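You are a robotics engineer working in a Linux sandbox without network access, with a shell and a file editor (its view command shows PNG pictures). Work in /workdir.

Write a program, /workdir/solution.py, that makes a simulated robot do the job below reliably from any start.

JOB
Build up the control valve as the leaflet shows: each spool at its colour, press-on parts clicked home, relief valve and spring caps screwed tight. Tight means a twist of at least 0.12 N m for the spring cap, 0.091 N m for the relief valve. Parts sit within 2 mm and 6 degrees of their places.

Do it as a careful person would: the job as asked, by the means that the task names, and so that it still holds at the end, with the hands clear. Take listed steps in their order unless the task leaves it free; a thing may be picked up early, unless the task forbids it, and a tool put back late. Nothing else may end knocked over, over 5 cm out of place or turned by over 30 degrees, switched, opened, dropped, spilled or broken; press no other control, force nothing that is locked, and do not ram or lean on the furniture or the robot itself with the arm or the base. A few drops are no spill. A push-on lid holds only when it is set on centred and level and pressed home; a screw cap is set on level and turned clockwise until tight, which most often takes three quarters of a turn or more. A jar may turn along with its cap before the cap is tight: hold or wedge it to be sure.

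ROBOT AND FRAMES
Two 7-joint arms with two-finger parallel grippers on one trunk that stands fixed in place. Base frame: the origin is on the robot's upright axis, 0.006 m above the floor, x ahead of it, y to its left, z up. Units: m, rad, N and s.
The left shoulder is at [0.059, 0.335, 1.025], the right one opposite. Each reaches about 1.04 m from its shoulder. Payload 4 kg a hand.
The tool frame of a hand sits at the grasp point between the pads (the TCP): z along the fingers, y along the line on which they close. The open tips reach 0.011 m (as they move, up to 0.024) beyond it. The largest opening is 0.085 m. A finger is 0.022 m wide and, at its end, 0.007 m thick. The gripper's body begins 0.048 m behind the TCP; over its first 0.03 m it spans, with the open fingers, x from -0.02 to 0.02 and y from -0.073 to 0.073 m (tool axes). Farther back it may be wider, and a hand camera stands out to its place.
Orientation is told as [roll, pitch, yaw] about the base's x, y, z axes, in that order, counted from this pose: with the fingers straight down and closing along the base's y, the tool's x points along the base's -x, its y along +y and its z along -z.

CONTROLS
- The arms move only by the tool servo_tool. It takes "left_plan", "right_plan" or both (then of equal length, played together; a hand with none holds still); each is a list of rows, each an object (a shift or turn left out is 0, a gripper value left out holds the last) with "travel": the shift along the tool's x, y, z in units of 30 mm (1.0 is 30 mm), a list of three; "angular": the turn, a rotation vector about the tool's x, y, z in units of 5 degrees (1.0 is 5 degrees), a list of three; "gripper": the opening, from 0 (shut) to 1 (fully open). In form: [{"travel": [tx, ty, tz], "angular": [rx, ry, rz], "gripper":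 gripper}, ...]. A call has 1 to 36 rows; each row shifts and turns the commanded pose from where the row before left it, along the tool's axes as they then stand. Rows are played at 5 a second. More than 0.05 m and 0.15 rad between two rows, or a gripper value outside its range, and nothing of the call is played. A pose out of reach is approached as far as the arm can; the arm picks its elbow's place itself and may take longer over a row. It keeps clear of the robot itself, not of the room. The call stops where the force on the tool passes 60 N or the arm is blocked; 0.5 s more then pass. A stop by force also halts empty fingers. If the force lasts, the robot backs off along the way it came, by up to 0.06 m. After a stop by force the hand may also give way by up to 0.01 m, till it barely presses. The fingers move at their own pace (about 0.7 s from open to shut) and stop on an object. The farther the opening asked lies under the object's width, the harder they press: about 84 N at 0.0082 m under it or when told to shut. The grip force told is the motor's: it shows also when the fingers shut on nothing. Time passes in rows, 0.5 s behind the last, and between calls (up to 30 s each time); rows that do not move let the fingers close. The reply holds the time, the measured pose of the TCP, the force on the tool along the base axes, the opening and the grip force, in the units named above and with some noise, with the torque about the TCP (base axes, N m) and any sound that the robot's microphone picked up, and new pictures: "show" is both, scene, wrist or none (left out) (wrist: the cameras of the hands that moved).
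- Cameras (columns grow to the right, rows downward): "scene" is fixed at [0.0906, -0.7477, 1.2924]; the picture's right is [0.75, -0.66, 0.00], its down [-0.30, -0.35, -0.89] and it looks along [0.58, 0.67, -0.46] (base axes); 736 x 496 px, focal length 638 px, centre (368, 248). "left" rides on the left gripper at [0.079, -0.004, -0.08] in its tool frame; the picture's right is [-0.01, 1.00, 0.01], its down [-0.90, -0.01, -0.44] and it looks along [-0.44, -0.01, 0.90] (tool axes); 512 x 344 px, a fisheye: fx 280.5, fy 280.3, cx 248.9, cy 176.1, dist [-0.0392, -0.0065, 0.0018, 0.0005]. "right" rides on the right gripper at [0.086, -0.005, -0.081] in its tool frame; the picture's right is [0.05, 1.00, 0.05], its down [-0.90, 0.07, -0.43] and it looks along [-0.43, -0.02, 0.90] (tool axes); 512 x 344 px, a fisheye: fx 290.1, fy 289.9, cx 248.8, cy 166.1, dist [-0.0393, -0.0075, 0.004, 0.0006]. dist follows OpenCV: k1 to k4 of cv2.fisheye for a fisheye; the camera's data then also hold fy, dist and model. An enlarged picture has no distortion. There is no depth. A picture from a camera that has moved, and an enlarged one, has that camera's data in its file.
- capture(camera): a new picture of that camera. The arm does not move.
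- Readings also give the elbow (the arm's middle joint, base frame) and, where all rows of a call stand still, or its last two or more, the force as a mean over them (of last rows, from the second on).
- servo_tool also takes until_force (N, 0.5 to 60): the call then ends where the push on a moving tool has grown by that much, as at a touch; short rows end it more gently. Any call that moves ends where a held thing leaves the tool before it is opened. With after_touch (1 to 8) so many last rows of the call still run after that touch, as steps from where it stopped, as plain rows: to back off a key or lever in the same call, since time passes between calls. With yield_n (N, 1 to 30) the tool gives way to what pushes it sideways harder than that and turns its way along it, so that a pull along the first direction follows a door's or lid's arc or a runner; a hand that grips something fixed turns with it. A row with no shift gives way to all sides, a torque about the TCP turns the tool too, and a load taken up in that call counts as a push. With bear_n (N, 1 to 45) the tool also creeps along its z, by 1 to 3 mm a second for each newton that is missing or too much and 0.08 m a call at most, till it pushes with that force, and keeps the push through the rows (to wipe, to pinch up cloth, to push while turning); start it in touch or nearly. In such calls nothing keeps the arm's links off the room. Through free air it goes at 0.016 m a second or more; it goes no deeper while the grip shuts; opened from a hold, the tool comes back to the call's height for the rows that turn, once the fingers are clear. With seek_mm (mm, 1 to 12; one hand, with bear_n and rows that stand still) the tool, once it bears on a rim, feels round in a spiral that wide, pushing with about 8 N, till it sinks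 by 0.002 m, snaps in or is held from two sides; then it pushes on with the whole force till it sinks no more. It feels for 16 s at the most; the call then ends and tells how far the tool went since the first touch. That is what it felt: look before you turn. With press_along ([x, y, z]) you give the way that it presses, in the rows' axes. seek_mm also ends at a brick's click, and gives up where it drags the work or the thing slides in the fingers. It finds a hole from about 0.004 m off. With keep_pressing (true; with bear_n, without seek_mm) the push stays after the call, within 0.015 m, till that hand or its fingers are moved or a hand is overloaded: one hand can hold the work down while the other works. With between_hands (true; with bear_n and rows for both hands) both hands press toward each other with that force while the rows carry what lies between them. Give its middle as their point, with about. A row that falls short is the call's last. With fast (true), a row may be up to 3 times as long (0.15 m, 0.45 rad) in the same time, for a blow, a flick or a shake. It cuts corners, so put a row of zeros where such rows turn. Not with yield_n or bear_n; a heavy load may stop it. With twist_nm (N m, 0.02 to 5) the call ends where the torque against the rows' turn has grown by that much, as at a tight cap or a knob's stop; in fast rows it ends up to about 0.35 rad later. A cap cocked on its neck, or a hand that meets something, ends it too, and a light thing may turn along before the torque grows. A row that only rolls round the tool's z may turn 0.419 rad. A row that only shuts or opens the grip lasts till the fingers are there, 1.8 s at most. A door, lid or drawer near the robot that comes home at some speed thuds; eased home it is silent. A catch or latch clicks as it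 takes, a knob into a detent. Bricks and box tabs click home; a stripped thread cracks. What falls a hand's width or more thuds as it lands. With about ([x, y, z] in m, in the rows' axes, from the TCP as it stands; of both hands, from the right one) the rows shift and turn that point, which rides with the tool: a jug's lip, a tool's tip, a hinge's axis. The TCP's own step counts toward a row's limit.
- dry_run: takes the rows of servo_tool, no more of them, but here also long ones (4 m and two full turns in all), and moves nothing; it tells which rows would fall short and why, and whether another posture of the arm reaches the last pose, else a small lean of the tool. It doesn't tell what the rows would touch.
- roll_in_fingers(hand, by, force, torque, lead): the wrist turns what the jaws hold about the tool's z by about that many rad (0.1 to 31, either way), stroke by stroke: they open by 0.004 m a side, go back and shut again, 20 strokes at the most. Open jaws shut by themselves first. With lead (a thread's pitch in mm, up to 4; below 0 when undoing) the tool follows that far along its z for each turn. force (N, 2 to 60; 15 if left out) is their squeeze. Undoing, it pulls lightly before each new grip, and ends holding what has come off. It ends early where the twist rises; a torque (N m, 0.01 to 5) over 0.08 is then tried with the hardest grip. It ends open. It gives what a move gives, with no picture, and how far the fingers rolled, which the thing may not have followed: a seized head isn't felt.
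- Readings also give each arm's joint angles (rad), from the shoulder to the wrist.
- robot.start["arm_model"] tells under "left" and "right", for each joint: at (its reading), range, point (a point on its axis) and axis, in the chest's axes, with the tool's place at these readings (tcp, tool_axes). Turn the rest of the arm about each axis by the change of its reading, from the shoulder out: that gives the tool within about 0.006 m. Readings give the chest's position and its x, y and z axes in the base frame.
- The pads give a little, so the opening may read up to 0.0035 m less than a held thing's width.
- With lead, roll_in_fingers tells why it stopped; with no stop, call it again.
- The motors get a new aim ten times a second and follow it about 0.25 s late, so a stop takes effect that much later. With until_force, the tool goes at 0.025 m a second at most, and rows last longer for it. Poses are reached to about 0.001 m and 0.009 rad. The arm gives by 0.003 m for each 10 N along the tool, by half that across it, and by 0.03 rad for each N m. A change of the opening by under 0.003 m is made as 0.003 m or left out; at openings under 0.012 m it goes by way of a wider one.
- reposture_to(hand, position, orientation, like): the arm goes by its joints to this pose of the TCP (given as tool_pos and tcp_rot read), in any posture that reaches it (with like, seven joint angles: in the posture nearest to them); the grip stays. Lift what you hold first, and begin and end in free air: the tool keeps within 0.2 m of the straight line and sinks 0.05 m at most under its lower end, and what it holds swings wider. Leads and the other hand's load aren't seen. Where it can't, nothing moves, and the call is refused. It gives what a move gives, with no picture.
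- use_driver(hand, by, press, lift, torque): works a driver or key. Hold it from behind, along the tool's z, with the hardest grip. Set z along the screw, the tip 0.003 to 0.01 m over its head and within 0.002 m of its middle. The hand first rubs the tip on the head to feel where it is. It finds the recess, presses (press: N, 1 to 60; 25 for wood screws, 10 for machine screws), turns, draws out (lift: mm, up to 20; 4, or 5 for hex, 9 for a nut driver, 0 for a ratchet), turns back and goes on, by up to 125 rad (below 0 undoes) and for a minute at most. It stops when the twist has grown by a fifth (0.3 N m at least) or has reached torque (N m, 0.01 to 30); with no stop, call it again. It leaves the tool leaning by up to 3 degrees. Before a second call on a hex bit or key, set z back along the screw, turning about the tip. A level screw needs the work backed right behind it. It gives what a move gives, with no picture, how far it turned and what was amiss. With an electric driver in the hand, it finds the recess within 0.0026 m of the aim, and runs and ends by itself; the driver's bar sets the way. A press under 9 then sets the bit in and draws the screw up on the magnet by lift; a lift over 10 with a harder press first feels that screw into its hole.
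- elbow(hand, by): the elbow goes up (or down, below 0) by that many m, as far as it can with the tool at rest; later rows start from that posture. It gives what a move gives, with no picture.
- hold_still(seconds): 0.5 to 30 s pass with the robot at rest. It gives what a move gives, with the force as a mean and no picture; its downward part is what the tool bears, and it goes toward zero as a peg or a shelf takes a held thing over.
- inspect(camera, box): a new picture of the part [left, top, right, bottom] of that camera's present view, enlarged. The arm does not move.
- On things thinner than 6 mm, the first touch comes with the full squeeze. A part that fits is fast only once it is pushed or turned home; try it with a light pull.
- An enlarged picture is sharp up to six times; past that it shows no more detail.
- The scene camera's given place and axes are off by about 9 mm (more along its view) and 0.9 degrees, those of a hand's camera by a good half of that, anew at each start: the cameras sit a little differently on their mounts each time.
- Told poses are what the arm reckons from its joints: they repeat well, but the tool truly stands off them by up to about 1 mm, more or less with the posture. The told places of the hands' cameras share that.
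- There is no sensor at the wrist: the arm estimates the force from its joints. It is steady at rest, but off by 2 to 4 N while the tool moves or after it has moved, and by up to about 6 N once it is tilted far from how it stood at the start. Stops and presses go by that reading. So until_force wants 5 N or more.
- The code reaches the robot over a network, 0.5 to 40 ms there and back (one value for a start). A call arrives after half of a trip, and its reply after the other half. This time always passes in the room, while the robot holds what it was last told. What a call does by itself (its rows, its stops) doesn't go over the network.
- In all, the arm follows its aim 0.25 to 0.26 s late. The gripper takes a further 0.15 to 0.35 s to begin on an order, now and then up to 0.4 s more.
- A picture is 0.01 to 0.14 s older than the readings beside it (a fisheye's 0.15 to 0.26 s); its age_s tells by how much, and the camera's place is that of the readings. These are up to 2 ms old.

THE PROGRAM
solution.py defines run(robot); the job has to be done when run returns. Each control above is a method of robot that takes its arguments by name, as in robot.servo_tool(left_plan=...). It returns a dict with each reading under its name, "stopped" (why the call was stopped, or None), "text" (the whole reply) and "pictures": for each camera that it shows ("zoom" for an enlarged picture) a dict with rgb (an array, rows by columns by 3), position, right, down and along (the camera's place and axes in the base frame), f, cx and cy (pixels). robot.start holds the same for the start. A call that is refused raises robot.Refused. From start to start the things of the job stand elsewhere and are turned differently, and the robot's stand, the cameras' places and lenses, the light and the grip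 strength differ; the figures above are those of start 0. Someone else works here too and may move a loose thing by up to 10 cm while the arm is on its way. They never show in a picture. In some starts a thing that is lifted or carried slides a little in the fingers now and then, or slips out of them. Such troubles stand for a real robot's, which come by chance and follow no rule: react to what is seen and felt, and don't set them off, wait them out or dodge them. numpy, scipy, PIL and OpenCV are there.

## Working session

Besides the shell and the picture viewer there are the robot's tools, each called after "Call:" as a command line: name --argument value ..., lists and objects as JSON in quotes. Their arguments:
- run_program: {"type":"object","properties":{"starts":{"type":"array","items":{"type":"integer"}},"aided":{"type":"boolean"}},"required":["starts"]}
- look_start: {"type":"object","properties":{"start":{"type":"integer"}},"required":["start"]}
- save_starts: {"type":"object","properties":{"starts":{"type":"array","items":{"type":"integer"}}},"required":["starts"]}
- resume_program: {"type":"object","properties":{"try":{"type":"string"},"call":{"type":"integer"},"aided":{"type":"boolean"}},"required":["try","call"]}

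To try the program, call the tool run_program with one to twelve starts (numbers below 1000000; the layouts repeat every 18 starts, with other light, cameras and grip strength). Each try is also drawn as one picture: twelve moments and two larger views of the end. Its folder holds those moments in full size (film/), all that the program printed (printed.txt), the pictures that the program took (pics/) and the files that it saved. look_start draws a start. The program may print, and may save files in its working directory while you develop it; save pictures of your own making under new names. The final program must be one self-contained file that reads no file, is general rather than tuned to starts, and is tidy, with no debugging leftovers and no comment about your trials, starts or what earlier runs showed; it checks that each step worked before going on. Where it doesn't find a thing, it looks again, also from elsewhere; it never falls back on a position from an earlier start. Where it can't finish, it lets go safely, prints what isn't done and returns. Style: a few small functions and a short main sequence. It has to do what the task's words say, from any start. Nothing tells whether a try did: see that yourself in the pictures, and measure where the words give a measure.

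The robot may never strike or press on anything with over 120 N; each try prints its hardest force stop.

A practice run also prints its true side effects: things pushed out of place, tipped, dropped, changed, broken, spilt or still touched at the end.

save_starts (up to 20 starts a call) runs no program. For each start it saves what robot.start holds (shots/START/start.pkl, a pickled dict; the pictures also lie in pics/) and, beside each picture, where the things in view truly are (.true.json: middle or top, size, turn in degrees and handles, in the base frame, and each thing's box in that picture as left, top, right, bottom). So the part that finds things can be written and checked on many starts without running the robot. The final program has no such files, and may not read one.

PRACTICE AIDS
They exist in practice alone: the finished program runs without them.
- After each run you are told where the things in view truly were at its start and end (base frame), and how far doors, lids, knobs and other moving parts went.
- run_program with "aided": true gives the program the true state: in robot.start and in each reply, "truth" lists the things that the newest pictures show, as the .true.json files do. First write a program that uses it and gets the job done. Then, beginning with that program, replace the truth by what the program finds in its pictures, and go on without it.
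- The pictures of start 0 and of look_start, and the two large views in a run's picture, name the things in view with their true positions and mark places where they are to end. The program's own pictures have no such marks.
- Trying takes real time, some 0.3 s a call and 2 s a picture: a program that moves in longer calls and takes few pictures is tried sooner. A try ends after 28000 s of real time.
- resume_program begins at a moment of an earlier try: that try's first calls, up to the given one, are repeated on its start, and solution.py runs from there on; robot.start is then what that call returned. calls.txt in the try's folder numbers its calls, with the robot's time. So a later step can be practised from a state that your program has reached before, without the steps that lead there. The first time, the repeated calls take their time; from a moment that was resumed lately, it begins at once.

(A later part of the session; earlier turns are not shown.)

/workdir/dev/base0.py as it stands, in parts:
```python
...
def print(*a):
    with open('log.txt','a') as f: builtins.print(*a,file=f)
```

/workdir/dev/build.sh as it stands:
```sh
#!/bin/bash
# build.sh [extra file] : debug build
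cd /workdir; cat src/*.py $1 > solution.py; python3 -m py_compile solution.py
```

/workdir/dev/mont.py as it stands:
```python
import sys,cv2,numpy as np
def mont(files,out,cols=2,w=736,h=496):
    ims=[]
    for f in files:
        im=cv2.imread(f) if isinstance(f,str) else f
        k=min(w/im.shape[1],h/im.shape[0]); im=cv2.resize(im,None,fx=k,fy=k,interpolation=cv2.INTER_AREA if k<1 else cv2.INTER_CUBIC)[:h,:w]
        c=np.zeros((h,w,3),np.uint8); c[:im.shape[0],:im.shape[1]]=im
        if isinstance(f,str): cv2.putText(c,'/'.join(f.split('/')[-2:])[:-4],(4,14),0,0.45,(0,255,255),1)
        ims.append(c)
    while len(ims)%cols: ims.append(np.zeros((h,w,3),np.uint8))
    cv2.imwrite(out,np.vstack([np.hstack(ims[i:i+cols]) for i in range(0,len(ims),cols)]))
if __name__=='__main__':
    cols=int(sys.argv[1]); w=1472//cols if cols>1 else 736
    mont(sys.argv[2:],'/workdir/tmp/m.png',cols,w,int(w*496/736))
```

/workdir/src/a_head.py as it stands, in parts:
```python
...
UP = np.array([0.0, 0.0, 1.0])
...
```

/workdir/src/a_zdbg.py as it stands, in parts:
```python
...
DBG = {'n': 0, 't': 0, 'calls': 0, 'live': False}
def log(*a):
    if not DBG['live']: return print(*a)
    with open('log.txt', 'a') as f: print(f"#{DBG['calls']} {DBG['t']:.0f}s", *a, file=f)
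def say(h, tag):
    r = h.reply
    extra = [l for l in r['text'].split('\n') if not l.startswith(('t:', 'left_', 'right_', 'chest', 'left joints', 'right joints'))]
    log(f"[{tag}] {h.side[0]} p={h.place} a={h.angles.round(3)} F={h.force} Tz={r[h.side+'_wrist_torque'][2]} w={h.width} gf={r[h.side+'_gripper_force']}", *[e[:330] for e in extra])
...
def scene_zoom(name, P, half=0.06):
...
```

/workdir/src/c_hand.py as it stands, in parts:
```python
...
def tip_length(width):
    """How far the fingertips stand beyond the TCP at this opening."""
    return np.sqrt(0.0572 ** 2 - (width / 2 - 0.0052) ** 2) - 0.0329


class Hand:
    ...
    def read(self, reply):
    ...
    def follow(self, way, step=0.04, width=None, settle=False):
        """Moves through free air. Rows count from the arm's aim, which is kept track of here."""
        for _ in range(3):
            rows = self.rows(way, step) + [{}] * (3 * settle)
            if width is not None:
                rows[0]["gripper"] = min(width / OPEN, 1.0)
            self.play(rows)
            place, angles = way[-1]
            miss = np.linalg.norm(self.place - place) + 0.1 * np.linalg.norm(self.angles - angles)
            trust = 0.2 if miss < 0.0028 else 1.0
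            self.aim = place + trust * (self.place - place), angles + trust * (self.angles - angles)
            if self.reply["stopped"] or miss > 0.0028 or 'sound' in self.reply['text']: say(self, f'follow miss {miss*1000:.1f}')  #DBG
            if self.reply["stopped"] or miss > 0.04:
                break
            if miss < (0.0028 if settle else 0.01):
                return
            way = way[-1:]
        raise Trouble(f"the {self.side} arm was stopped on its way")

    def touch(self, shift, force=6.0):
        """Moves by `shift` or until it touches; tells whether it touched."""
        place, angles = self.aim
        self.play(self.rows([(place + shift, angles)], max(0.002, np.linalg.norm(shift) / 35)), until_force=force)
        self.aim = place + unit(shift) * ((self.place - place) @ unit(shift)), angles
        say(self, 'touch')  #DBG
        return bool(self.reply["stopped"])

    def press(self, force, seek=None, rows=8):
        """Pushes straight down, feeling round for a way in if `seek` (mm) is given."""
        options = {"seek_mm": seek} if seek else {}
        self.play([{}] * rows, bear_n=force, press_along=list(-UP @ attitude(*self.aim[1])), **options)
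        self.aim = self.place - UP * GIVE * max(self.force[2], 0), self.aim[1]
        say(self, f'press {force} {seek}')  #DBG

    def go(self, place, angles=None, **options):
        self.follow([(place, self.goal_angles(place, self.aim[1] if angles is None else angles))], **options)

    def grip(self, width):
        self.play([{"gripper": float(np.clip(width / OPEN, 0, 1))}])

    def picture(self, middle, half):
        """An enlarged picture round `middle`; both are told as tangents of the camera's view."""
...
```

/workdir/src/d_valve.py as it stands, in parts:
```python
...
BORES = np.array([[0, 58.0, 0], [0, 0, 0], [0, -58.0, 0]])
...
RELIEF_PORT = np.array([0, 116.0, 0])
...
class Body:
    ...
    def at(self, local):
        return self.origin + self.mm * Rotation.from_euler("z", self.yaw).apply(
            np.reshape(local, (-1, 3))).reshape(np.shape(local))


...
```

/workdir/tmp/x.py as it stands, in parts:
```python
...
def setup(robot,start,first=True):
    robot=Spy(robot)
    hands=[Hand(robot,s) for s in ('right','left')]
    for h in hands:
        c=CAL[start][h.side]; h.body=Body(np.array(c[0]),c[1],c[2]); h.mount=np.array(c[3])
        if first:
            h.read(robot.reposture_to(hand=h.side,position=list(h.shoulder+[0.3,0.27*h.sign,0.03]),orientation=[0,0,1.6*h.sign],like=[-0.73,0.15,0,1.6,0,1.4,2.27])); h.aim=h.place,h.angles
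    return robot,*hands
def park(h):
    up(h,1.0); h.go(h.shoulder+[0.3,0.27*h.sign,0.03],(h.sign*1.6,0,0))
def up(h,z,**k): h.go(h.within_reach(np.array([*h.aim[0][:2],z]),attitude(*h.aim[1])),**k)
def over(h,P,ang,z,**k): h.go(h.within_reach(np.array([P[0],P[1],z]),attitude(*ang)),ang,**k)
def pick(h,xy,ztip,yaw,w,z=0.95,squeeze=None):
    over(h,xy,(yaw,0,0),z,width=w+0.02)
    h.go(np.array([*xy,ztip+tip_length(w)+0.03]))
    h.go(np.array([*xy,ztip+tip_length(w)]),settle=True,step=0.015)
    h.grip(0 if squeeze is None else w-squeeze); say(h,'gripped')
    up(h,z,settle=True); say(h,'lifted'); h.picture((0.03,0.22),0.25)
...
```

Call:
resume_program --try "012_start4" --call 54 --aided true

```text
start 4: the program crashed; ended at 283 s after 55 calls; force stops 0; side effects: the hand isn't clear of sv plug; picture: runs/013_start4/film.png
truly, at the start (base frame, m): red-collared spool middle [0.669, 0.227, 0.808], turned 7.0 degrees; centring spring middle [0.562, 0.417, 0.746], turned 116.0 degrees; yellow-collared spool middle [0.673, 0.335, 0.808], turned 116.0 degrees; centring spring middle [0.826, 0.373, 0.746], turned 51.0 degrees; blue-collared spool middle [0.671, 0.281, 0.808], turned -20.0 degrees; centring spring middle [0.586, 0.248, 0.746], turned -47.0 degrees; port plug middle [0.58, -0.187, 0.745], turned -144.0 degrees; port plug middle [0.621, -0.31, 0.745], turned 57.0 degrees; relief valve middle [0.668, 0.173, 0.812], turned -154.0 degrees; tamper cap middle [0.393, -0.281, 0.743], turned 164.0 degrees; spool seal middle [0.553, 0.345, 0.738], turned 17.0 degrees; spool seal middle [0.474, 0.092, 0.738], turned -133.0 degrees; spool seal middle [0.41, -0.086, 0.738], turned -43.0 degrees; spring retainer middle [0.669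, -0.025, 0.739], turned 174.0 degrees; spring retainer middle [0.467, -0.035, 0.739], turned 68.0 degrees; spring retainer middle [0.396, -0.322, 0.739], turned -61.0 degrees
truly, at the end (base frame, m): red-collared spool middle [0.669, 0.227, 0.808], turned 7.0 degrees; centring spring middle [0.562, 0.417, 0.746], turned 116.0 degrees; yellow-collared spool middle [0.673, 0.335, 0.808], turned 116.0 degrees; centring spring middle [0.826, 0.373, 0.746], turned 51.0 degrees; blue-collared spool middle [0.671, 0.281, 0.808], turned -20.0 degrees; centring spring middle [0.586, 0.248, 0.746], turned -47.0 degrees; port plug middle [0.54, -0.057, 0.85], turned -144.0 degrees; port plug middle [0.555, 0.068, 0.85], turned 57.0 degrees; relief valve middle [0.594, 0.095, 0.844], turned 10.0 degrees; tamper cap middle [0.594, 0.095, 0.873], turned 163.0 degrees; spool seal middle [0.553, 0.345, 0.738], turned 17.0 degrees; spool seal middle [0.474, 0.092, 0.738], turned -133.0 degrees; spool seal middle [0.572, -0.092, 0.851], turned -45.0 degrees; spring retainer middle [0.669, -0.025, 0.739], turned 174.0 degrees; spring retainer middle [0.396, -0.322, 0.739], turned -61.0 degrees; spring cap middle [0.704, -0.218, 0.752], turned 82.0 degrees
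Traceback (most recent call last):
  File "solution.py", line 448, in run
    pick(h,xy,T+5*mm,yaw,24*mm,squeeze=sq)
    ~~~~^^^^^^^^^^^^^^^^^^^^^^^^^^^^^^^^^^
  File "solution.py", line 424, in pick
    h.go(np.array([*xy,ztip+tip_length(w)]),settle=True,step=0.015)
    ~~~~^^^^^^^^^^^^^^^^^^^^^^^^^^^^^^^^^^^^^^^^^^^^^^^^^^^^^^^^^^^
  File "solution.py", line 269, in go
    self.follow([(place, self.goal_angles(place, self.aim[1] if angles is None else angles))], **options)
    ~~~~~~~~~~~^^^^^^^^^^^^^^^^^^^^^^^^^^^^^^^^^^^^^^^^^^^^^^^^^^^^^^^^^^^^^^^^^^^^^^^^^^^^^^^^^^^^^^^^^^
  File "solution.py", line 251, in follow
    raise Trouble(f"the {self.side} arm was stopped on its way")
<run_path>.Trouble: the left arm was stopped on its way
```

```bash
cd /workdir; cat runs/013_start4/log.txt | grep -v "^stopped\|^heard" | cut -c1-420; cat > dev/film.py <<'EOF'
import sys,glob; sys.path.insert(0,'/workdir/dev')
from mont import mont
d=sys.argv[1].rstrip('/')+'/'
lo=int(sys.argv[2]) if len(sys.argv)>2 else 0; hi=int(sys.argv[3]) if len(sys.argv)>3 else 9999
cols=int(sys.argv[4]) if len(sys.argv)>4 else 5
fs=sorted([f for f in glob.glob(d+'[cs][0-9]*.png') if lo<=int(f.split('/')[-1][1:5])<=hi],key=lambda f:f.split('/')[-1][1:])
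mont(fs,'/workdir/tmp/m.png',cols,1500//cols,1500//cols); print(len(fs))
EOF
python3 dev/film.py runs/013_start4
```

```text
#3 190s [roll] l p=[0.5935 0.0952 0.8717] a=[2.15  0.012 0.016] F=[0.2 1.4 0.2] Tz=-0.05 w=0.0417 gf=0.1 fingers rolled: 9.861 strokes: 6 stopped: the twist at the wrist rose to the torque asked for
#3 190s s rolled: 9.861
strokes: 6
#5 190s    T relief valve [0.594, 0.095, 0.844] [0.809, 0.878] 0 10.0
#13 204s [gripped] r p=[ 0.393  -0.2812  0.7627] a=[ 4.6    0.002 -0.004] F=[1.2 0.4 0.2] Tz=0.31 w=0.0192 gf=36.7
#14 206s [lifted] r p=[ 0.3928 -0.2807  0.9504] a=[ 4.6    0.004 -0.004] F=[ 1.7  0.  -1.1] Tz=0.08 w=0.0192 gf=36.6
#17 211s [above] r p=[0.5954 0.0939 0.9157] a=[ 4.599 -0.002  0.004] F=[ 1.6  0.9 -0.9] Tz=0.28 w=0.0192 gf=36.0
#19 211s    T tamper cap [0.595, 0.094, 0.896] [0.885, 0.907] 0 164.0
#19 211s zero at 0.9096117032261656
#20 221s [press 30 4] r p=[0.5944 0.0934 0.8933] a=[4.588 0.023 0.016] F=[ 0.1  1.8 -0.3] Tz=0.28 w=0.0192 gf=37.1 the right tool went since the first touch: [-0.0003, -0.0003, 0.0002] stopped in row 8 (right hand): it sank and bears again, or is held from two sides; the commanded pose is now the measured one
#20 221s [seek] r p=[0.5944 0.0934 0.8933] a=[4.588 0.023 0.016] F=[ 0.1  1.8 -0.3] Tz=0.28 w=0.0192 gf=37.1 the right tool went since the first touch: [-0.0003, -0.0003, 0.0002] stopped in row 8 (right hand): it sank and bears again, or is held from two sides; the commanded pose is now the measured one
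#20 221s 
#21 221s    T tamper cap [0.594, 0.094, 0.873] [0.862, 0.884] 2 163.0
#23 224s [follow miss 4.2] r p=[0.5933 0.093  0.9506] a=[4.588 0.023 0.016] F=[ 0.5  0.1 -0.7] Tz=0.23 w=0.0352 gf=0.0
#25 225s    T tamper cap [0.594, 0.095, 0.873] [0.862, 0.884] 0 163.0
#29 231s [gripped] r p=[ 0.4112 -0.0865  0.763 ] a=[ 4.597 -0.004  0.   ] F=[0.9 0.6 2. ] Tz=0.21 w=0.0139 gf=36.6
#30 233s [lifted] r p=[ 0.4103 -0.0864  0.9501] a=[ 4.597 -0.004 -0.002] F=[ 0.8  0.5 -1.1] Tz=0.09 w=0.0139 gf=36.5
#33 237s [above] r p=[ 0.573  -0.093   0.8908] a=[ 4.597 -0.004 -0.002] F=[ 1.6  0.3 -0.2] Tz=0.14 w=0.0248 gf=37.1
#35 237s    T spool seal [0.553, 0.345, 0.738] [0.732, 0.743] 0 17.0
#35 237s    T spool seal [0.474, 0.092, 0.738] [0.732, 0.743] 0 -133.0
#35 237s    T spool seal [0.572, -0.092, 0.866] [0.861, 0.871] 0 -45.0
#35 237s zero at 0.8848495863555013
#36 255s [press 25 4] r p=[ 0.5728 -0.0937  0.8789] a=[ 4.601  0.02  -0.012] F=[1.6 3.  7.8] Tz=0.2 w=0.0257 gf=36.9 the right tool went since the first touch: [0.0, -0.001, 0.0002]
#36 255s [seek] r p=[ 0.5728 -0.0937  0.8789] a=[ 4.601  0.02  -0.012] F=[1.6 3.  7.8] Tz=0.2 w=0.0257 gf=36.9 the right tool went since the first touch: [0.0, -0.001, 0.0002]
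#36 255s , 1.0]] {'stopped': None, 't': 255.1, 'the right tool went since the first touch': [0.0, -0.001, 0.0002]}
#37 255s    T spool seal [0.553, 0.345, 0.738] [0.732, 0.743] 0 17.0
#37 255s    T spool seal [0.474, 0.092, 0.738] [0.732, 0.743] 0 -133.0
#37 255s    T spool seal [0.572, -0.092, 0.854] [0.848, 0.86] 1 -44.0
#39 258s [follow miss 10.0] r p=[ 0.5717 -0.0975  0.9141] a=[ 4.602  0.018 -0.021] F=[-0.5  0.7 -1.4] Tz=0.11 w=0.0405 gf=0.0
#41 260s    T spool seal [0.553, 0.345, 0.738] [0.732, 0.743] 0 17.0
#41 260s    T spool seal [0.474, 0.092, 0.738] [0.732, 0.743] 0 -133.0
#41 260s    T spool seal [0.572, -0.092, 0.853] [0.847, 0.858] 0 -46.0
#44 265s [touch] r p=[ 0.574  -0.0933  0.8821] a=[ 4.601 -0.007 -0.002] F=[ 0.  -1.1  0. ] Tz=0.21 w=0.0 gf=27.0 stopped in row 6 (right hand): the force on the tool changed by as much as was asked; the commanded pose now lies on the row's line, as far along as the tool got
#44 265s [t] r p=[ 0.574  -0.0933  0.8821] a=[ 4.601 -0.007 -0.002] F=[ 0.  -1.1  0. ] Tz=0.21 w=0.0 gf=27.0 stopped in row 6 (right hand): the force on the tool changed by as much as was asked; the commanded pose now lies on the row's line, as far along as the tool got
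#44 265s d in row 6 (right hand): the force on the tool changed by as much as was asked; the commanded pose now lies on the row's line, as far along as the tool got {'stopped': "stopped in row 6 (right hand): the force on the tool changed by as much as was asked; the commanded pose now lies on the row's line, as far along as the tool got", 't': 264.8, 'stopped in row 6 (right hand)': "the force on the tool changed by
#45 267s [press 35 None] r p=[ 0.5735 -0.0934  0.8805] a=[ 4.601 -0.004  0.007] F=[-11.1  -6.8  35.1] Tz=0.23 w=0.0 gf=27.2 heard: snap
#45 267s [p] r p=[ 0.5735 -0.0934  0.8805] a=[ 4.601 -0.004  0.007] F=[-11.1  -6.8  35.1] Tz=0.23 w=0.0 gf=27.2 heard: snap
#45 267s 1.0]]
#46 267s    T spool seal [0.553, 0.345, 0.738] [0.732, 0.743] 0 17.0
#46 267s    T spool seal [0.474, 0.092, 0.738] [0.732, 0.743] 0 -133.0
#46 267s    T spool seal [0.572, -0.092, 0.851] [0.846, 0.857] 0 -45.0
#53 280s [follow miss 3.5] l p=[0.4716 0.0928 0.761 ] a=[ 1.454 -0.002 -0.009] F=[-4.1  0.9  1.9] Tz=0.07 w=0.0467 gf=0.2
#54 282s [follow miss 3.6] l p=[0.4718 0.0926 0.7608] a=[ 1.456  0.    -0.012] F=[-8.9  2.8  2.8] Tz=0.1 w=0.0467 gf=0.1
#55 283s [follow miss 3.5] l p=[0.4711 0.0926 0.7614] a=[ 1.452  0.003 -0.003] F=[-12.4   4.1   4.4] Tz=0.16 w=0.0467 gf=0.0
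14
```

View /workdir/tmp/m.png

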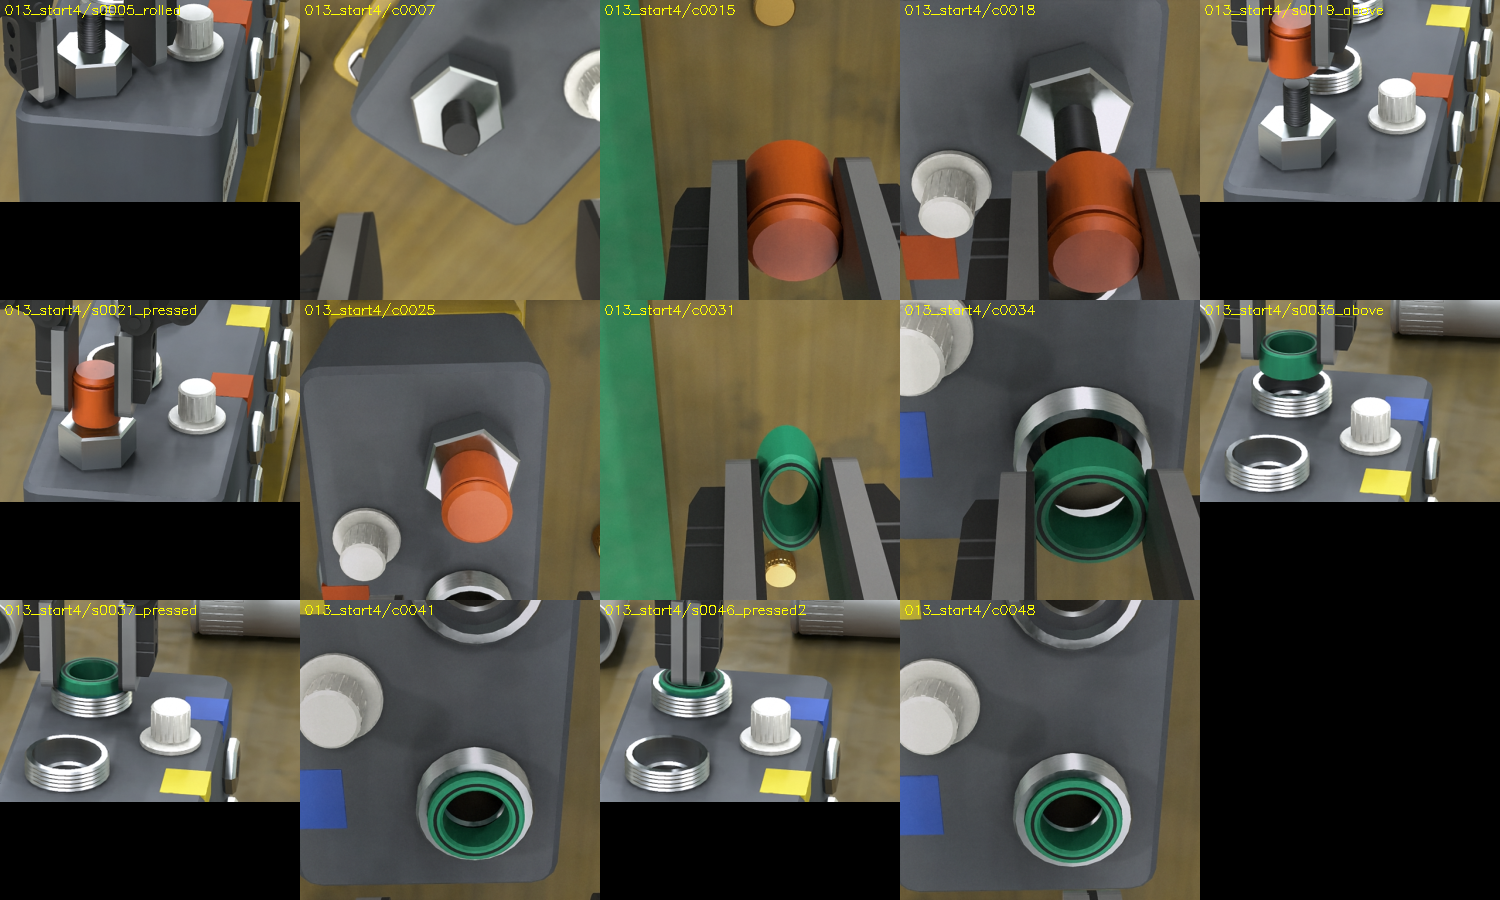

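```bash
cd /workdir && tail -12 runs/013_start4/calls.txt | cut -c1-100; head -3 runs/013_start4/calls.txt; cat > tmp/e6.py <<'EOF'
def sayall(h,tag): pass
def tr(name,P=None):
    T=[t for t in DBG.get('truth',[]) if name in t['name'] and t['centre'][2]>0.79]
    for t in T: log('   T',t['name'],t['centre'],t['foot_top_z'],t['tilt'],t['yaw'])
def run(robot):
    robot,R,L=setup(robot,4,False); T=0.732; mm=0.001082
    h=R; yaw=h.body.yaw-np.pi/2
    P=h.body.at(RELIEF_PORT); P[2]=0.884
    up(h,0.95); over(h,P,(yaw,0,0),0.95); h.go(P+0.03*UP,settle=True); h.touch(-0.02*UP); 
    for f in (15,25,35,45):
        h.press(f); 
        if 'heard' in h.reply: break
    scene_zoom('pressed2',P,0.04); tr('tamper')
    park(R)
    for h,xy,bore,sq,py in ((L,(0.474,0.092),1,0.002,3.0),(L,(0.553,0.345),0,0.004,1.45)):
        yaw=h.body.yaw+h.sign*np.pi/2
        pick(h,xy,T+4*mm,py,24*mm,squeeze=sq,z=0.97)
        P=h.body.at(BORES[bore]+[0,0,8.5]); zg=4*mm+tip_length(24*mm)
        over(h,P,(yaw,0,0),0.97); h.go(P+(zg+0.004)*UP,settle=True); say(h,'above'); h.picture((0.03,0.2),0.25); tr('seal')
        log('zero at',P[2]+zg)
        h.touch(-0.015*UP); scene_zoom('pressed',P,0.04); tr('seal')
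        h.grip(0.04); h.go(P+(0.034)*UP,settle=True);  h.picture((0.03,0.2),0.25); tr('seal')
        h.grip(0); h.touch(-0.02*UP)
        for f in (15,25,35,45):
            if 'heard' in h.reply: break
            h.press(f); 
        up(h,0.97)
    h=L; yaw=h.body.yaw+h.sign*np.pi/2
    for xy,bore,off in (((0.669,0.227),0,0),((0.673,0.335),1,0.0015),((0.671,0.281),2,0)):
        pick(h,xy,0.879-25*mm,yaw,11.7*mm,z=1.0); tr('collared')
        P=h.body.at(BORES[bore]+[0,0,10])+[off,0,0]; zg=(132-25)*mm+tip_length(11*mm)
        over(h,P+[0.06,0,0],(yaw,0,0),1.01); 
        if bore==0: scene_zoom('spool',h.place-0.07*UP,0.09)
        h.go(P+(zg+0.004)*UP,settle=True); say(h,'above'); h.picture((0.03,0.0),0.3); tr('collared')
        log('zero at',P[2]+zg)
        h.touch(-0.12*UP,8); scene_zoom('pressed',P+0.02*UP,0.05); tr('collared')
        h.press(15,seek=3 if h.place[2]>0.95 else None);  scene_zoom('pressed',P+0.02*UP,0.05); tr('collared')
        if h.place[2]>0.91: h.touch(-0.12*UP,8)
        h.grip(0.03); h.aim=h.place,h.aim[1]; up(h,0.97,settle=True); h.picture((0.03,0.0),0.25); tr('collared')
EOF
cat tmp/xlib.py tmp/e6.py > tmp/x.py; dev/build.sh tmp/x.py
```

```text
98 264.8 s servo_tool
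99 266.9 s servo_tool
100 266.9 s inspect
101 268.4 s servo_tool
102 268.4 s inspect
103 269.6 s servo_tool
104 273.6 s servo_tool
105 277.7 s servo_tool
106 279.0 s servo_tool
107 280.5 s servo_tool
108 281.8 s servo_tool
109 283.1 s servo_tool
1 0.0 s capture
2 0.0 s capture
3 3.0 s reposture_to
```

Call:
resume_program --try "013_start4" --call 101 --aided true

```text
start 4: the program crashed; ended at 296 s after 18 calls; force stops 0; side effects: sv plug is still touched; picture: runs/014_start4/film.png
truly, at the start (base frame, m): red-collared spool middle [0.669, 0.227, 0.808], turned 7.0 degrees; centring spring middle [0.562, 0.417, 0.746], turned 116.0 degrees; yellow-collared spool middle [0.673, 0.335, 0.808], turned 116.0 degrees; centring spring middle [0.826, 0.373, 0.746], turned 51.0 degrees; blue-collared spool middle [0.671, 0.281, 0.808], turned -20.0 degrees; centring spring middle [0.586, 0.248, 0.746], turned -47.0 degrees; port plug middle [0.58, -0.187, 0.745], turned -144.0 degrees; port plug middle [0.621, -0.31, 0.745], turned 57.0 degrees; relief valve middle [0.668, 0.173, 0.812], turned -154.0 degrees; tamper cap middle [0.393, -0.281, 0.743], turned 164.0 degrees; spool seal middle [0.553, 0.345, 0.738], turned 17.0 degrees; spool seal middle [0.474, 0.092, 0.738], turned -133.0 degrees; spool seal middle [0.41, -0.086, 0.738], turned -43.0 degrees; spring retainer middle [0.669, -0.025, 0.739], turned 174.0 degrees; spring retainer middle [0.467, -0.035, 0.739], turned 68.0 degrees; spring retainer middle [0.396, -0.322, 0.739], turned -61.0 degrees
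truly, at the end (base frame, m): red-collared spool middle [0.669, 0.227, 0.808], turned 7.0 degrees; centring spring middle [0.562, 0.417, 0.746], turned 116.0 degrees; yellow-collared spool middle [0.673, 0.335, 0.808], turned 116.0 degrees; centring spring middle [0.826, 0.373, 0.746], turned 51.0 degrees; blue-collared spool middle [0.671, 0.281, 0.808], turned -20.0 degrees; centring spring middle [0.586, 0.248, 0.746], turned -47.0 degrees; port plug middle [0.54, -0.057, 0.85], turned -144.0 degrees; port plug middle [0.555, 0.068, 0.85], turned 57.0 degrees; relief valve middle [0.594, 0.095, 0.844], turned 10.0 degrees; tamper cap middle [0.594, 0.095, 0.872], turned 163.0 degrees; spool seal middle [0.553, 0.345, 0.738], turned 17.0 degrees; spool seal middle [0.474, 0.092, 0.738], turned -133.0 degrees; spool seal middle [0.572, -0.092, 0.851], turned -45.0 degrees; spring retainer middle [0.669, -0.025, 0.739], turned 174.0 degrees; spring retainer middle [0.396, -0.322, 0.739], turned -61.0 degrees; spring cap middle [0.704, -0.218, 0.752], turned 82.0 degrees
Traceback (most recent call last):
  File "solution.py", line 448, in run
    pick(h,xy,T+4*mm,py,24*mm,squeeze=sq,z=0.97)
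    ~~~~^^^^^^^^^^^^^^^^^^^^^^^^^^^^^^^^^^^^^^^^
  File "solution.py", line 424, in pick
    h.go(np.array([*xy,ztip+tip_length(w)]),settle=True,step=0.015)
    ~~~~^^^^^^^^^^^^^^^^^^^^^^^^^^^^^^^^^^^^^^^^^^^^^^^^^^^^^^^^^^^
  File "solution.py", line 269, in go
    self.follow([(place, self.goal_angles(place, self.aim[1] if angles is None else angles))], **options)
    ~~~~~~~~~~~^^^^^^^^^^^^^^^^^^^^^^^^^^^^^^^^^^^^^^^^^^^^^^^^^^^^^^^^^^^^^^^^^^^^^^^^^^^^^^^^^^^^^^^^^^
  File "solution.py", line 251, in follow
    raise Trouble(f"the {self.side} arm was stopped on its way")
<run_path>.Trouble: the left arm was stopped on its way
```

```bash
cd /workdir && cat > dev/log.sh <<'EOF'
#!/bin/bash
sed -e 's/stopped in row \([0-9]*\) ([a-z]* hand): /STOP\1 /; s/; the commanded pose.*//; s/the force on the tool changed by as much as was asked/force/; s/the [a-z]* tool went since the first touch/went/' $1/log.txt | cut -c1-${2:-260}
EOF
chmod +x dev/log.sh; d=$(ls -d runs/* | tail -1); dev/log.sh $d; python3 dev/film.py $d 0 9999 6
```

```text
#6 274s [touch] r p=[0.5953 0.0936 0.9083] a=[ 4.597  0.003 -0.004] F=[-0.7  0.4  0.5] Tz=0.17 w=0.0 gf=27.4 STOP8 force
#7 276s [press 15 None] r p=[0.5953 0.0939 0.908 ] a=[4.597 0.007 0.002] F=[-3.7 -2.  14.8] Tz=0.17 w=0.0 gf=27.1
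#8 278s [press 25 None] r p=[0.5951 0.0938 0.9077] a=[4.597 0.012 0.007] F=[-6.7 -3.7 25.6] Tz=0.17 w=0.0 gf=26.5
#9 280s [press 35 None] r p=[0.5945 0.0941 0.9068] a=[4.596 0.01  0.012] F=[-9.6 -7.1 35.4] Tz=0.21 w=0.0 gf=27.2 heard: snap
#11 280s    T tamper cap [0.594, 0.095, 0.872] [0.861, 0.883] 0 163.0
#12 282s [follow miss 9.0] r p=[0.5846 0.0857 0.9915] a=[4.597 0.005 0.   ] F=[ 1.1  1.3 -1.8] Tz=0.28 w=0.0 gf=27.1
#13 287s [follow miss 4.4] r p=[ 0.3612 -0.5987  1.058 ] a=[ 4.681 -0.007  0.003] F=[ 0.8  0.8 -0.2] Tz=0.08 w=0.0 gf=27.0
#16 293s [follow miss 20.6] l p=[0.4798 0.0899 0.7725] a=[3.003 0.066 0.012] F=[-0.5  3.7 17.5] Tz=0.0 w=0.0467 gf=0.1
#17 295s [follow miss 19.3] l p=[0.479  0.0897 0.772 ] a=[3.001 0.058 0.018] F=[-0.9  4.5 36.4] Tz=0.27 w=0.0467 gf=0.1
#18 296s [follow miss 17.5] l p=[0.4774 0.0909 0.773 ] a=[3.004 0.04  0.003] F=[ 2.7  3.8 52.1] Tz=0.23 w=0.0467 gf=0.1
1
```

View /workdir/tmp/m.png

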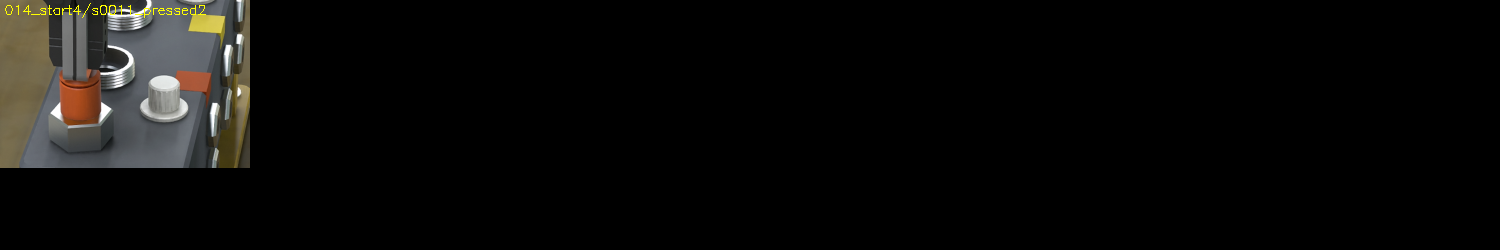

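```bash
cd /workdir && tail -9 runs/014_start4/calls.txt | head -5; python3 - <<'EOF'
s=open('src/c_hand.py').read()
s=s.replace('if self.reply["stopped"] or miss > 0.04:','if self.reply["stopped"] or miss > 0.04 or np.linalg.norm(self.force) > 12:')
open('src/c_hand.py','w').write(s)
s=open('tmp/e6.py').read()
a=s.index("    h=R; yaw"); b=s.index("    for h,xy,bore,sq")
s=s[:a]+s[b:]
s=s.replace("0.002,3.0)","0.002,-0.1)")
open('tmp/e6.py','w').write(s)
EOF
cat tmp/xlib.py tmp/e6.py > tmp/x.py; dev/build.sh tmp/x.py
```

```text
111 280.4 s capture
112 280.4 s inspect
113 281.5 s servo_tool
114 286.7 s servo_tool
115 290.1 s servo_tool
```

Call:
resume_program --try "014_start4" --call 114 --aided true

```text
start 4: the program ran to its end; ended at 417 s after 92 calls; force stops 0; side effects: none; picture: runs/015_start4/film.png
truly, at the start (base frame, m): red-collared spool middle [0.669, 0.227, 0.808], turned 7.0 degrees; centring spring middle [0.562, 0.417, 0.746], turned 116.0 degrees; yellow-collared spool middle [0.673, 0.335, 0.808], turned 116.0 degrees; centring spring middle [0.826, 0.373, 0.746], turned 51.0 degrees; blue-collared spool middle [0.671, 0.281, 0.808], turned -20.0 degrees; centring spring middle [0.586, 0.248, 0.746], turned -47.0 degrees; port plug middle [0.58, -0.187, 0.745], turned -144.0 degrees; port plug middle [0.621, -0.31, 0.745], turned 57.0 degrees; relief valve middle [0.668, 0.173, 0.812], turned -154.0 degrees; tamper cap middle [0.393, -0.281, 0.743], turned 164.0 degrees; spool seal middle [0.553, 0.345, 0.738], turned 17.0 degrees; spool seal middle [0.474, 0.092, 0.738], turned -133.0 degrees; spool seal middle [0.41, -0.086, 0.738], turned -43.0 degrees; spring retainer middle [0.669, -0.025, 0.739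], turned 174.0 degrees; spring retainer middle [0.467, -0.035, 0.739], turned 68.0 degrees; spring retainer middle [0.396, -0.322, 0.739], turned -61.0 degrees
truly, at the end (base frame, m): red-collared spool middle [0.586, 0.033, 0.829], turned 10.0 degrees; centring spring middle [0.562, 0.417, 0.746], turned 116.0 degrees; yellow-collared spool middle [0.736, 0.002, 0.743], turned 174.0 degrees; centring spring middle [0.826, 0.373, 0.746], turned 51.0 degrees; blue-collared spool middle [0.572, -0.092, 0.829], turned -19.0 degrees; centring spring middle [0.586, 0.248, 0.746], turned -47.0 degrees; port plug middle [0.54, -0.057, 0.85], turned -144.0 degrees; port plug middle [0.555, 0.068, 0.85], turned 57.0 degrees; relief valve middle [0.594, 0.095, 0.844], turned 10.0 degrees; tamper cap middle [0.594, 0.095, 0.872], turned 163.0 degrees; spool seal middle [0.587, 0.033, 0.851], turned 22.0 degrees; spool seal middle [0.579, -0.03, 0.851], turned -43.0 degrees; spool seal middle [0.572, -0.092, 0.851], turned -45.0 degrees; spring retainer middle [0.7, -0.144, 0.739], turned -173.0 degrees; spring retainer middle [0.467, -0.035, 0.739], turned 68.0 degrees; spring retainer middle [0.396, -0.322, 0.739], turned -61.0 degrees
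```

```bash
cd /workdir && d=$(ls -d runs/* | tail -1); dev/log.sh $d; python3 dev/film.py $d 0 9999 6
```

```text
#6 295s [gripped] l p=[0.4744 0.0916 0.7599] a=[-0.101  0.003  0.002] F=[ 0.4  2.6 -0.5] Tz=-0.02 w=0.024 gf=1.1
#7 297s [lifted] l p=[0.4733 0.0923 0.9707] a=[-0.099 -0.002  0.   ] F=[-0.3  1.1  0.3] Tz=0.0 w=0.024 gf=1.0
#10 302s [above] l p=[ 0.5792 -0.0303  0.887 ] a=[1.452 0.    0.   ] F=[ 0.9  0.2 -0.6] Tz=-0.06 w=0.0257 gf=5.4
#11 302s    T spool seal [0.58, -0.031, 0.865] [0.86, 0.871] 0 -44.0
#11 302s    T spool seal [0.572, -0.092, 0.851] [0.846, 0.857] 0 -45.0
#11 302s zero at 0.8828373363555012
#12 304s [touch] l p=[ 0.579  -0.0293  0.8782] a=[ 1.452 -0.     0.002] F=[0.  0.5 0.1] Tz=0.14 w=0.0257 gf=6.2 STOP8 force
#14 304s    T spool seal [0.579, -0.03, 0.856] [0.85, 0.863] 3 -44.0
#14 304s    T spool seal [0.572, -0.092, 0.851] [0.846, 0.857] 0 -45.0
#17 306s    T spool seal [0.579, -0.03, 0.853] [0.847, 0.858] 0 -43.0
#17 306s    T spool seal [0.572, -0.092, 0.851] [0.846, 0.857] 0 -45.0
#19 310s [touch] l p=[ 0.5796 -0.0301  0.8815] a=[ 1.452  0.002 -0.002] F=[-0.4  0.7  1.3] Tz=0.14 w=0.0 gf=27.1 STOP7 force
#20 312s [press 15 None] l p=[ 0.5798 -0.0303  0.8803] a=[ 1.452  0.003 -0.007] F=[-3.9  3.3 15. ] Tz=-0.03 w=0.0 gf=26.1 heard: snap
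#25 320s [gripped] l p=[0.5523 0.3451 0.7597] a=[ 1.452 -0.002 -0.004] F=[-1.1  1.   1.8] Tz=0.09 w=0.0224 gf=2.4
#26 322s [lifted] l p=[0.5526 0.3452 0.9699] a=[ 1.452 -0.002 -0.004] F=[1.3 0.9 1.2] Tz=0.03 w=0.0224 gf=1.9
#29 328s [above] l p=[0.587  0.0319 0.8868] a=[1.454 0.004 0.   ] F=[ 0.6  2.9 -0.9] Tz=0.0 w=0.0257 gf=12.9
#30 328s    T spool seal [0.587, 0.032, 0.865] [0.859, 0.871] 0 17.0
#30 328s    T spool seal [0.579, -0.03, 0.851] [0.846, 0.857] 0 -43.0
#30 328s    T spool seal [0.572, -0.092, 0.851] [0.846, 0.857] 0 -45.0
#30 328s zero at 0.8828373363555012
#31 329s [touch] l p=[0.5867 0.032  0.8802] a=[1.454 0.004 0.002] F=[ 0.3  2.4 -0.4] Tz=0.1 w=0.0257 gf=12.9 STOP6 force
#32 329s    T spool seal [0.587, 0.032, 0.858] [0.853, 0.864] 0 17.0
#32 329s    T spool seal [0.579, -0.03, 0.851] [0.846, 0.857] 0 -43.0
#32 329s    T spool seal [0.572, -0.092, 0.851] [0.846, 0.857] 0 -45.0
#35 332s    T spool seal [0.587, 0.032, 0.853] [0.847, 0.858] 0 21.0
#35 332s    T spool seal [0.579, -0.03, 0.851] [0.846, 0.857] 0 -43.0
#35 332s    T spool seal [0.572, -0.092, 0.851] [0.846, 0.857] 0 -45.0
#37 335s [touch] l p=[0.5865 0.032  0.8818] a=[1.454 0.004 0.002] F=[0.9 0.7 1. ] Tz=0.02 w=0.0 gf=26.7 STOP8 force
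#38 337s [press 15 None] l p=[0.5862 0.0321 0.8804] a=[ 1.454  0.004 -0.003] F=[-4.4  4.  15.3] Tz=0.08 w=0.0 gf=26.7 heard: snap
#43 344s [gripped] l p=[0.6696 0.2278 0.8752] a=[1.454 0.003 0.   ] F=[1.2 1.4 0.1] Tz=0.02 w=0.0128 gf=36.7
#44 346s [lifted] l p=[0.6691 0.2272 0.9998] a=[1.454 0.003 0.   ] F=[ 0.7  1.4 -2. ] Tz=0.08 w=0.0128 gf=36.9
#45 346s    T red-collared spool [0.669, 0.227, 0.933] [0.861, 1.004] 0 7.0
#45 346s    T yellow-collared spool [0.673, 0.335, 0.808] [0.737, 0.879] 0 116.0
#45 346s    T blue-collared spool [0.671, 0.281, 0.808] [0.737, 0.879] 0 -20.0
#48 349s [above] l p=[0.5866 0.0323 0.9994] a=[1.456 0.    0.002] F=[ 1.3  0.8 -2.3] Tz=0.07 w=0.0128 gf=36.9
#49 349s    T red-collared spool [0.587, 0.032, 0.932] [0.861, 1.003] 0 7.0
#49 349s    T yellow-collared spool [0.673, 0.335, 0.808] [0.737, 0.879] 0 116.0
#49 349s    T blue-collared spool [0.671, 0.281, 0.808] [0.737, 0.879] 0 -20.0
#49 349s zero at 0.9964360697088481
#50 356s [touch] l p=[0.5868 0.0329 0.8961] a=[1.456 0.    0.002] F=[-1.2  1.9 -1.3] Tz=0.03 w=0.0128 gf=37.6 STOP34 force
#51 356s    T red-collared spool [0.587, 0.033, 0.829] [0.757, 0.9] 0 7.0
#51 356s    T yellow-collared spool [0.673, 0.335, 0.808] [0.737, 0.879] 0 116.0
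#51 356s    T blue-collared spool [0.671, 0.281, 0.808] [0.737, 0.879] 0 -20.0
#52 358s [press 15 None] l p=[0.5868 0.0328 0.896 ] a=[1.454 0.002 0.   ] F=[-4.9  4.4 12.6] Tz=0.03 w=0.0128 gf=37.5
#53 358s    T red-collared spool [0.587, 0.032, 0.829] [0.757, 0.9] 0 7.0
#53 358s    T yellow-collared spool [0.673, 0.335, 0.808] [0.737, 0.879] 0 116.0
#53 358s    T blue-collared spool [0.671, 0.281, 0.808] [0.737, 0.879] 0 -20.0
#55 362s [follow miss 10.0] l p=[0.5868 0.0323 0.9602] a=[1.456 0.    0.   ] F=[ 0.3  0.5 -0.8] Tz=0.0 w=0.0299 gf=0.0
#57 363s    T red-collared spool [0.587, 0.032, 0.829] [0.757, 0.9] 0 7.0
#57 363s    T yellow-collared spool [0.673, 0.335, 0.808] [0.737, 0.879] 0 116.0
#57 363s    T blue-collared spool [0.671, 0.281, 0.808] [0.737, 0.879] 0 -20.0
#61 369s [gripped] l p=[0.6733 0.335  0.8763] a=[1.456 0.    0.   ] F=[1.1 1.2 0.7] Tz=0.05 w=0.0128 gf=36.6
#62 371s [lifted] l p=[0.6731 0.3349 0.9998] a=[1.456 0.    0.002] F=[-0.7  1.2 -2. ] Tz=0.01 w=0.0128 gf=36.6
#63 371s    T red-collared spool [0.587, 0.032, 0.829] [0.757, 0.9] 0 7.0
#63 371s    T yellow-collared spool [0.673, 0.335, 0.932] [0.86, 1.003] 0 116.0
#63 371s    T blue-collared spool [0.671, 0.281, 0.808] [0.737, 0.879] 0 -21.0
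#65 375s [follow miss 8.9] l p=[ 0.5857 -0.0286  1.001 ] a=[ 1.44  -0.005 -0.035] F=[ 7.8  1.8 -2.4] Tz=-0.56 w=0.0133 gf=36.6
#66 376s [above] l p=[ 0.5808 -0.0302  1.0003] a=[ 1.45   0.002 -0.01 ] F=[ 9.3  1.7 -3.3] Tz=-0.46 w=0.0148 gf=37.2
#67 376s    T red-collared spool [0.586, 0.032, 0.829] [0.757, 0.9] 1 5.0
#67 376s    T yellow-collared spool [0.59, -0.005, 0.939] [0.871, 1.008] 33 119.0
#67 376s    T blue-collared spool [0.671, 0.282, 0.808] [0.737, 0.879] 0 -19.0
#67 376s zero at 0.9964360697088481
#68 378s [touch] l p=[ 0.5813 -0.033   0.9865] a=[ 1.447  0.007 -0.03 ] F=[ 4.4  0.  -1.5] Tz=-0.2 w=0.0136 gf=37.1 heard: pop STOP8 force
#69 378s    T red-collared spool [0.586, 0.032, 0.829] [0.757, 0.9] 1 5.0
#69 378s    T yellow-collared spool [0.59, -0.008, 0.926] [0.858, 0.994] 34 117.0
#69 378s    T blue-collared spool [0.671, 0.282, 0.808] [0.737, 0.879] 0 -19.0
#70 387s [press 15 3] l p=[ 0.5988 -0.0389  0.906 ] a=[ 1.481 -0.049  0.119] F=[3.9 1.2 2.8] Tz=-0.11 w=0.0128 gf=36.4 went: [0.0177, -0.0045, -0.0792] heard: snap
#71 387s    T red-collared spool [0.586, 0.033, 0.829] [0.757, 0.9] 0 10.0
#71 387s    T yellow-collared spool [0.6, 0.009, 0.876] [0.849, 0.902] 78 60.0
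#71 387s    T blue-collared spool [0.671, 0.282, 0.808] [0.737, 0.879] 0 -19.0
#73 390s [follow miss 37.1] l p=[ 0.6039 -0.0412  0.9474] a=[ 1.493 -0.046  0.122] F=[1.7 0.4 0. ] Tz=-0.03 w=0.0299 gf=0.1 left hand out of reach, approached as far as the arm can: row 2 (row 2: joint 4 at its end (1 is at the shoulder); short by 0.02 m and 0
#75 391s    T red-collared spool [0.586, 0.033, 0.829] [0.757, 0.9] 0 10.0
#75 391s    T blue-collared spool [0.671, 0.282, 0.808] [0.737, 0.879] 0 -19.0
#79 398s [gripped] l p=[0.6709 0.2809 0.8747] a=[1.451 0.004 0.   ] F=[1.5 0.8 0. ] Tz=0.01 w=0.0128 gf=36.5
#80 399s [lifted] l p=[0.6707 0.281  0.9991] a=[1.451 0.004 0.   ] F=[ 0.2  0.4 -1.5] Tz=-0.03 w=0.0128 gf=36.4
#81 399s    T red-collared spool [0.586, 0.033, 0.829] [0.757, 0.9] 0 10.0
#81 399s    T blue-collared spool [0.671, 0.282, 0.932] [0.861, 1.004] 0 -19.0
#83 403s [above] l p=[ 0.5725 -0.093   0.9997] a=[1.452 0.002 0.002] F=[ 0.2  1.5 -1.9] Tz=0.05 w=0.0128 gf=36.7
#84 403s    T red-collared spool [0.586, 0.033, 0.829] [0.757, 0.9] 0 10.0
#84 403s    T blue-collared spool [0.573, -0.092, 0.933] [0.862, 1.004] 0 -19.0
#84 403s zero at 0.9964360697088481
#85 411s [touch] l p=[ 0.572  -0.0924  0.8955] a=[ 1.452 -0.     0.002] F=[ 0.5  0.5 -1.9] Tz=0.01 w=0.0128 gf=37.1 STOP35 force
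#86 411s    T red-collared spool [0.586, 0.033, 0.829] [0.757, 0.9] 0 10.0
#86 411s    T blue-collared spool [0.572, -0.092, 0.829] [0.757, 0.9] 0 -19.0
#87 413s [press 15 None] l p=[ 0.5721 -0.0926  0.8954] a=[ 1.453  0.002 -0.002] F=[-3.   3.6 13.1] Tz=-0.01 w=0.0128 gf=36.7
#88 413s    T red-collared spool [0.586, 0.033, 0.829] [0.757, 0.9] 0 10.0
#88 413s    T blue-collared spool [0.573, -0.092, 0.829] [0.757, 0.9] 0 -19.0
#90 416s [follow miss 12.3] l p=[ 0.5716 -0.0928  0.9579] a=[1.453 0.002 0.   ] F=[-0.6  1.3 -0.1] Tz=0.02 w=0.0299 gf=0.0
#92 417s    T red-collared spool [0.586, 0.033, 0.829] [0.757, 0.9] 0 10.0
#92 417s    T blue-collared spool [0.572, -0.092, 0.829] [0.757, 0.9] 0 -19.0
24
```

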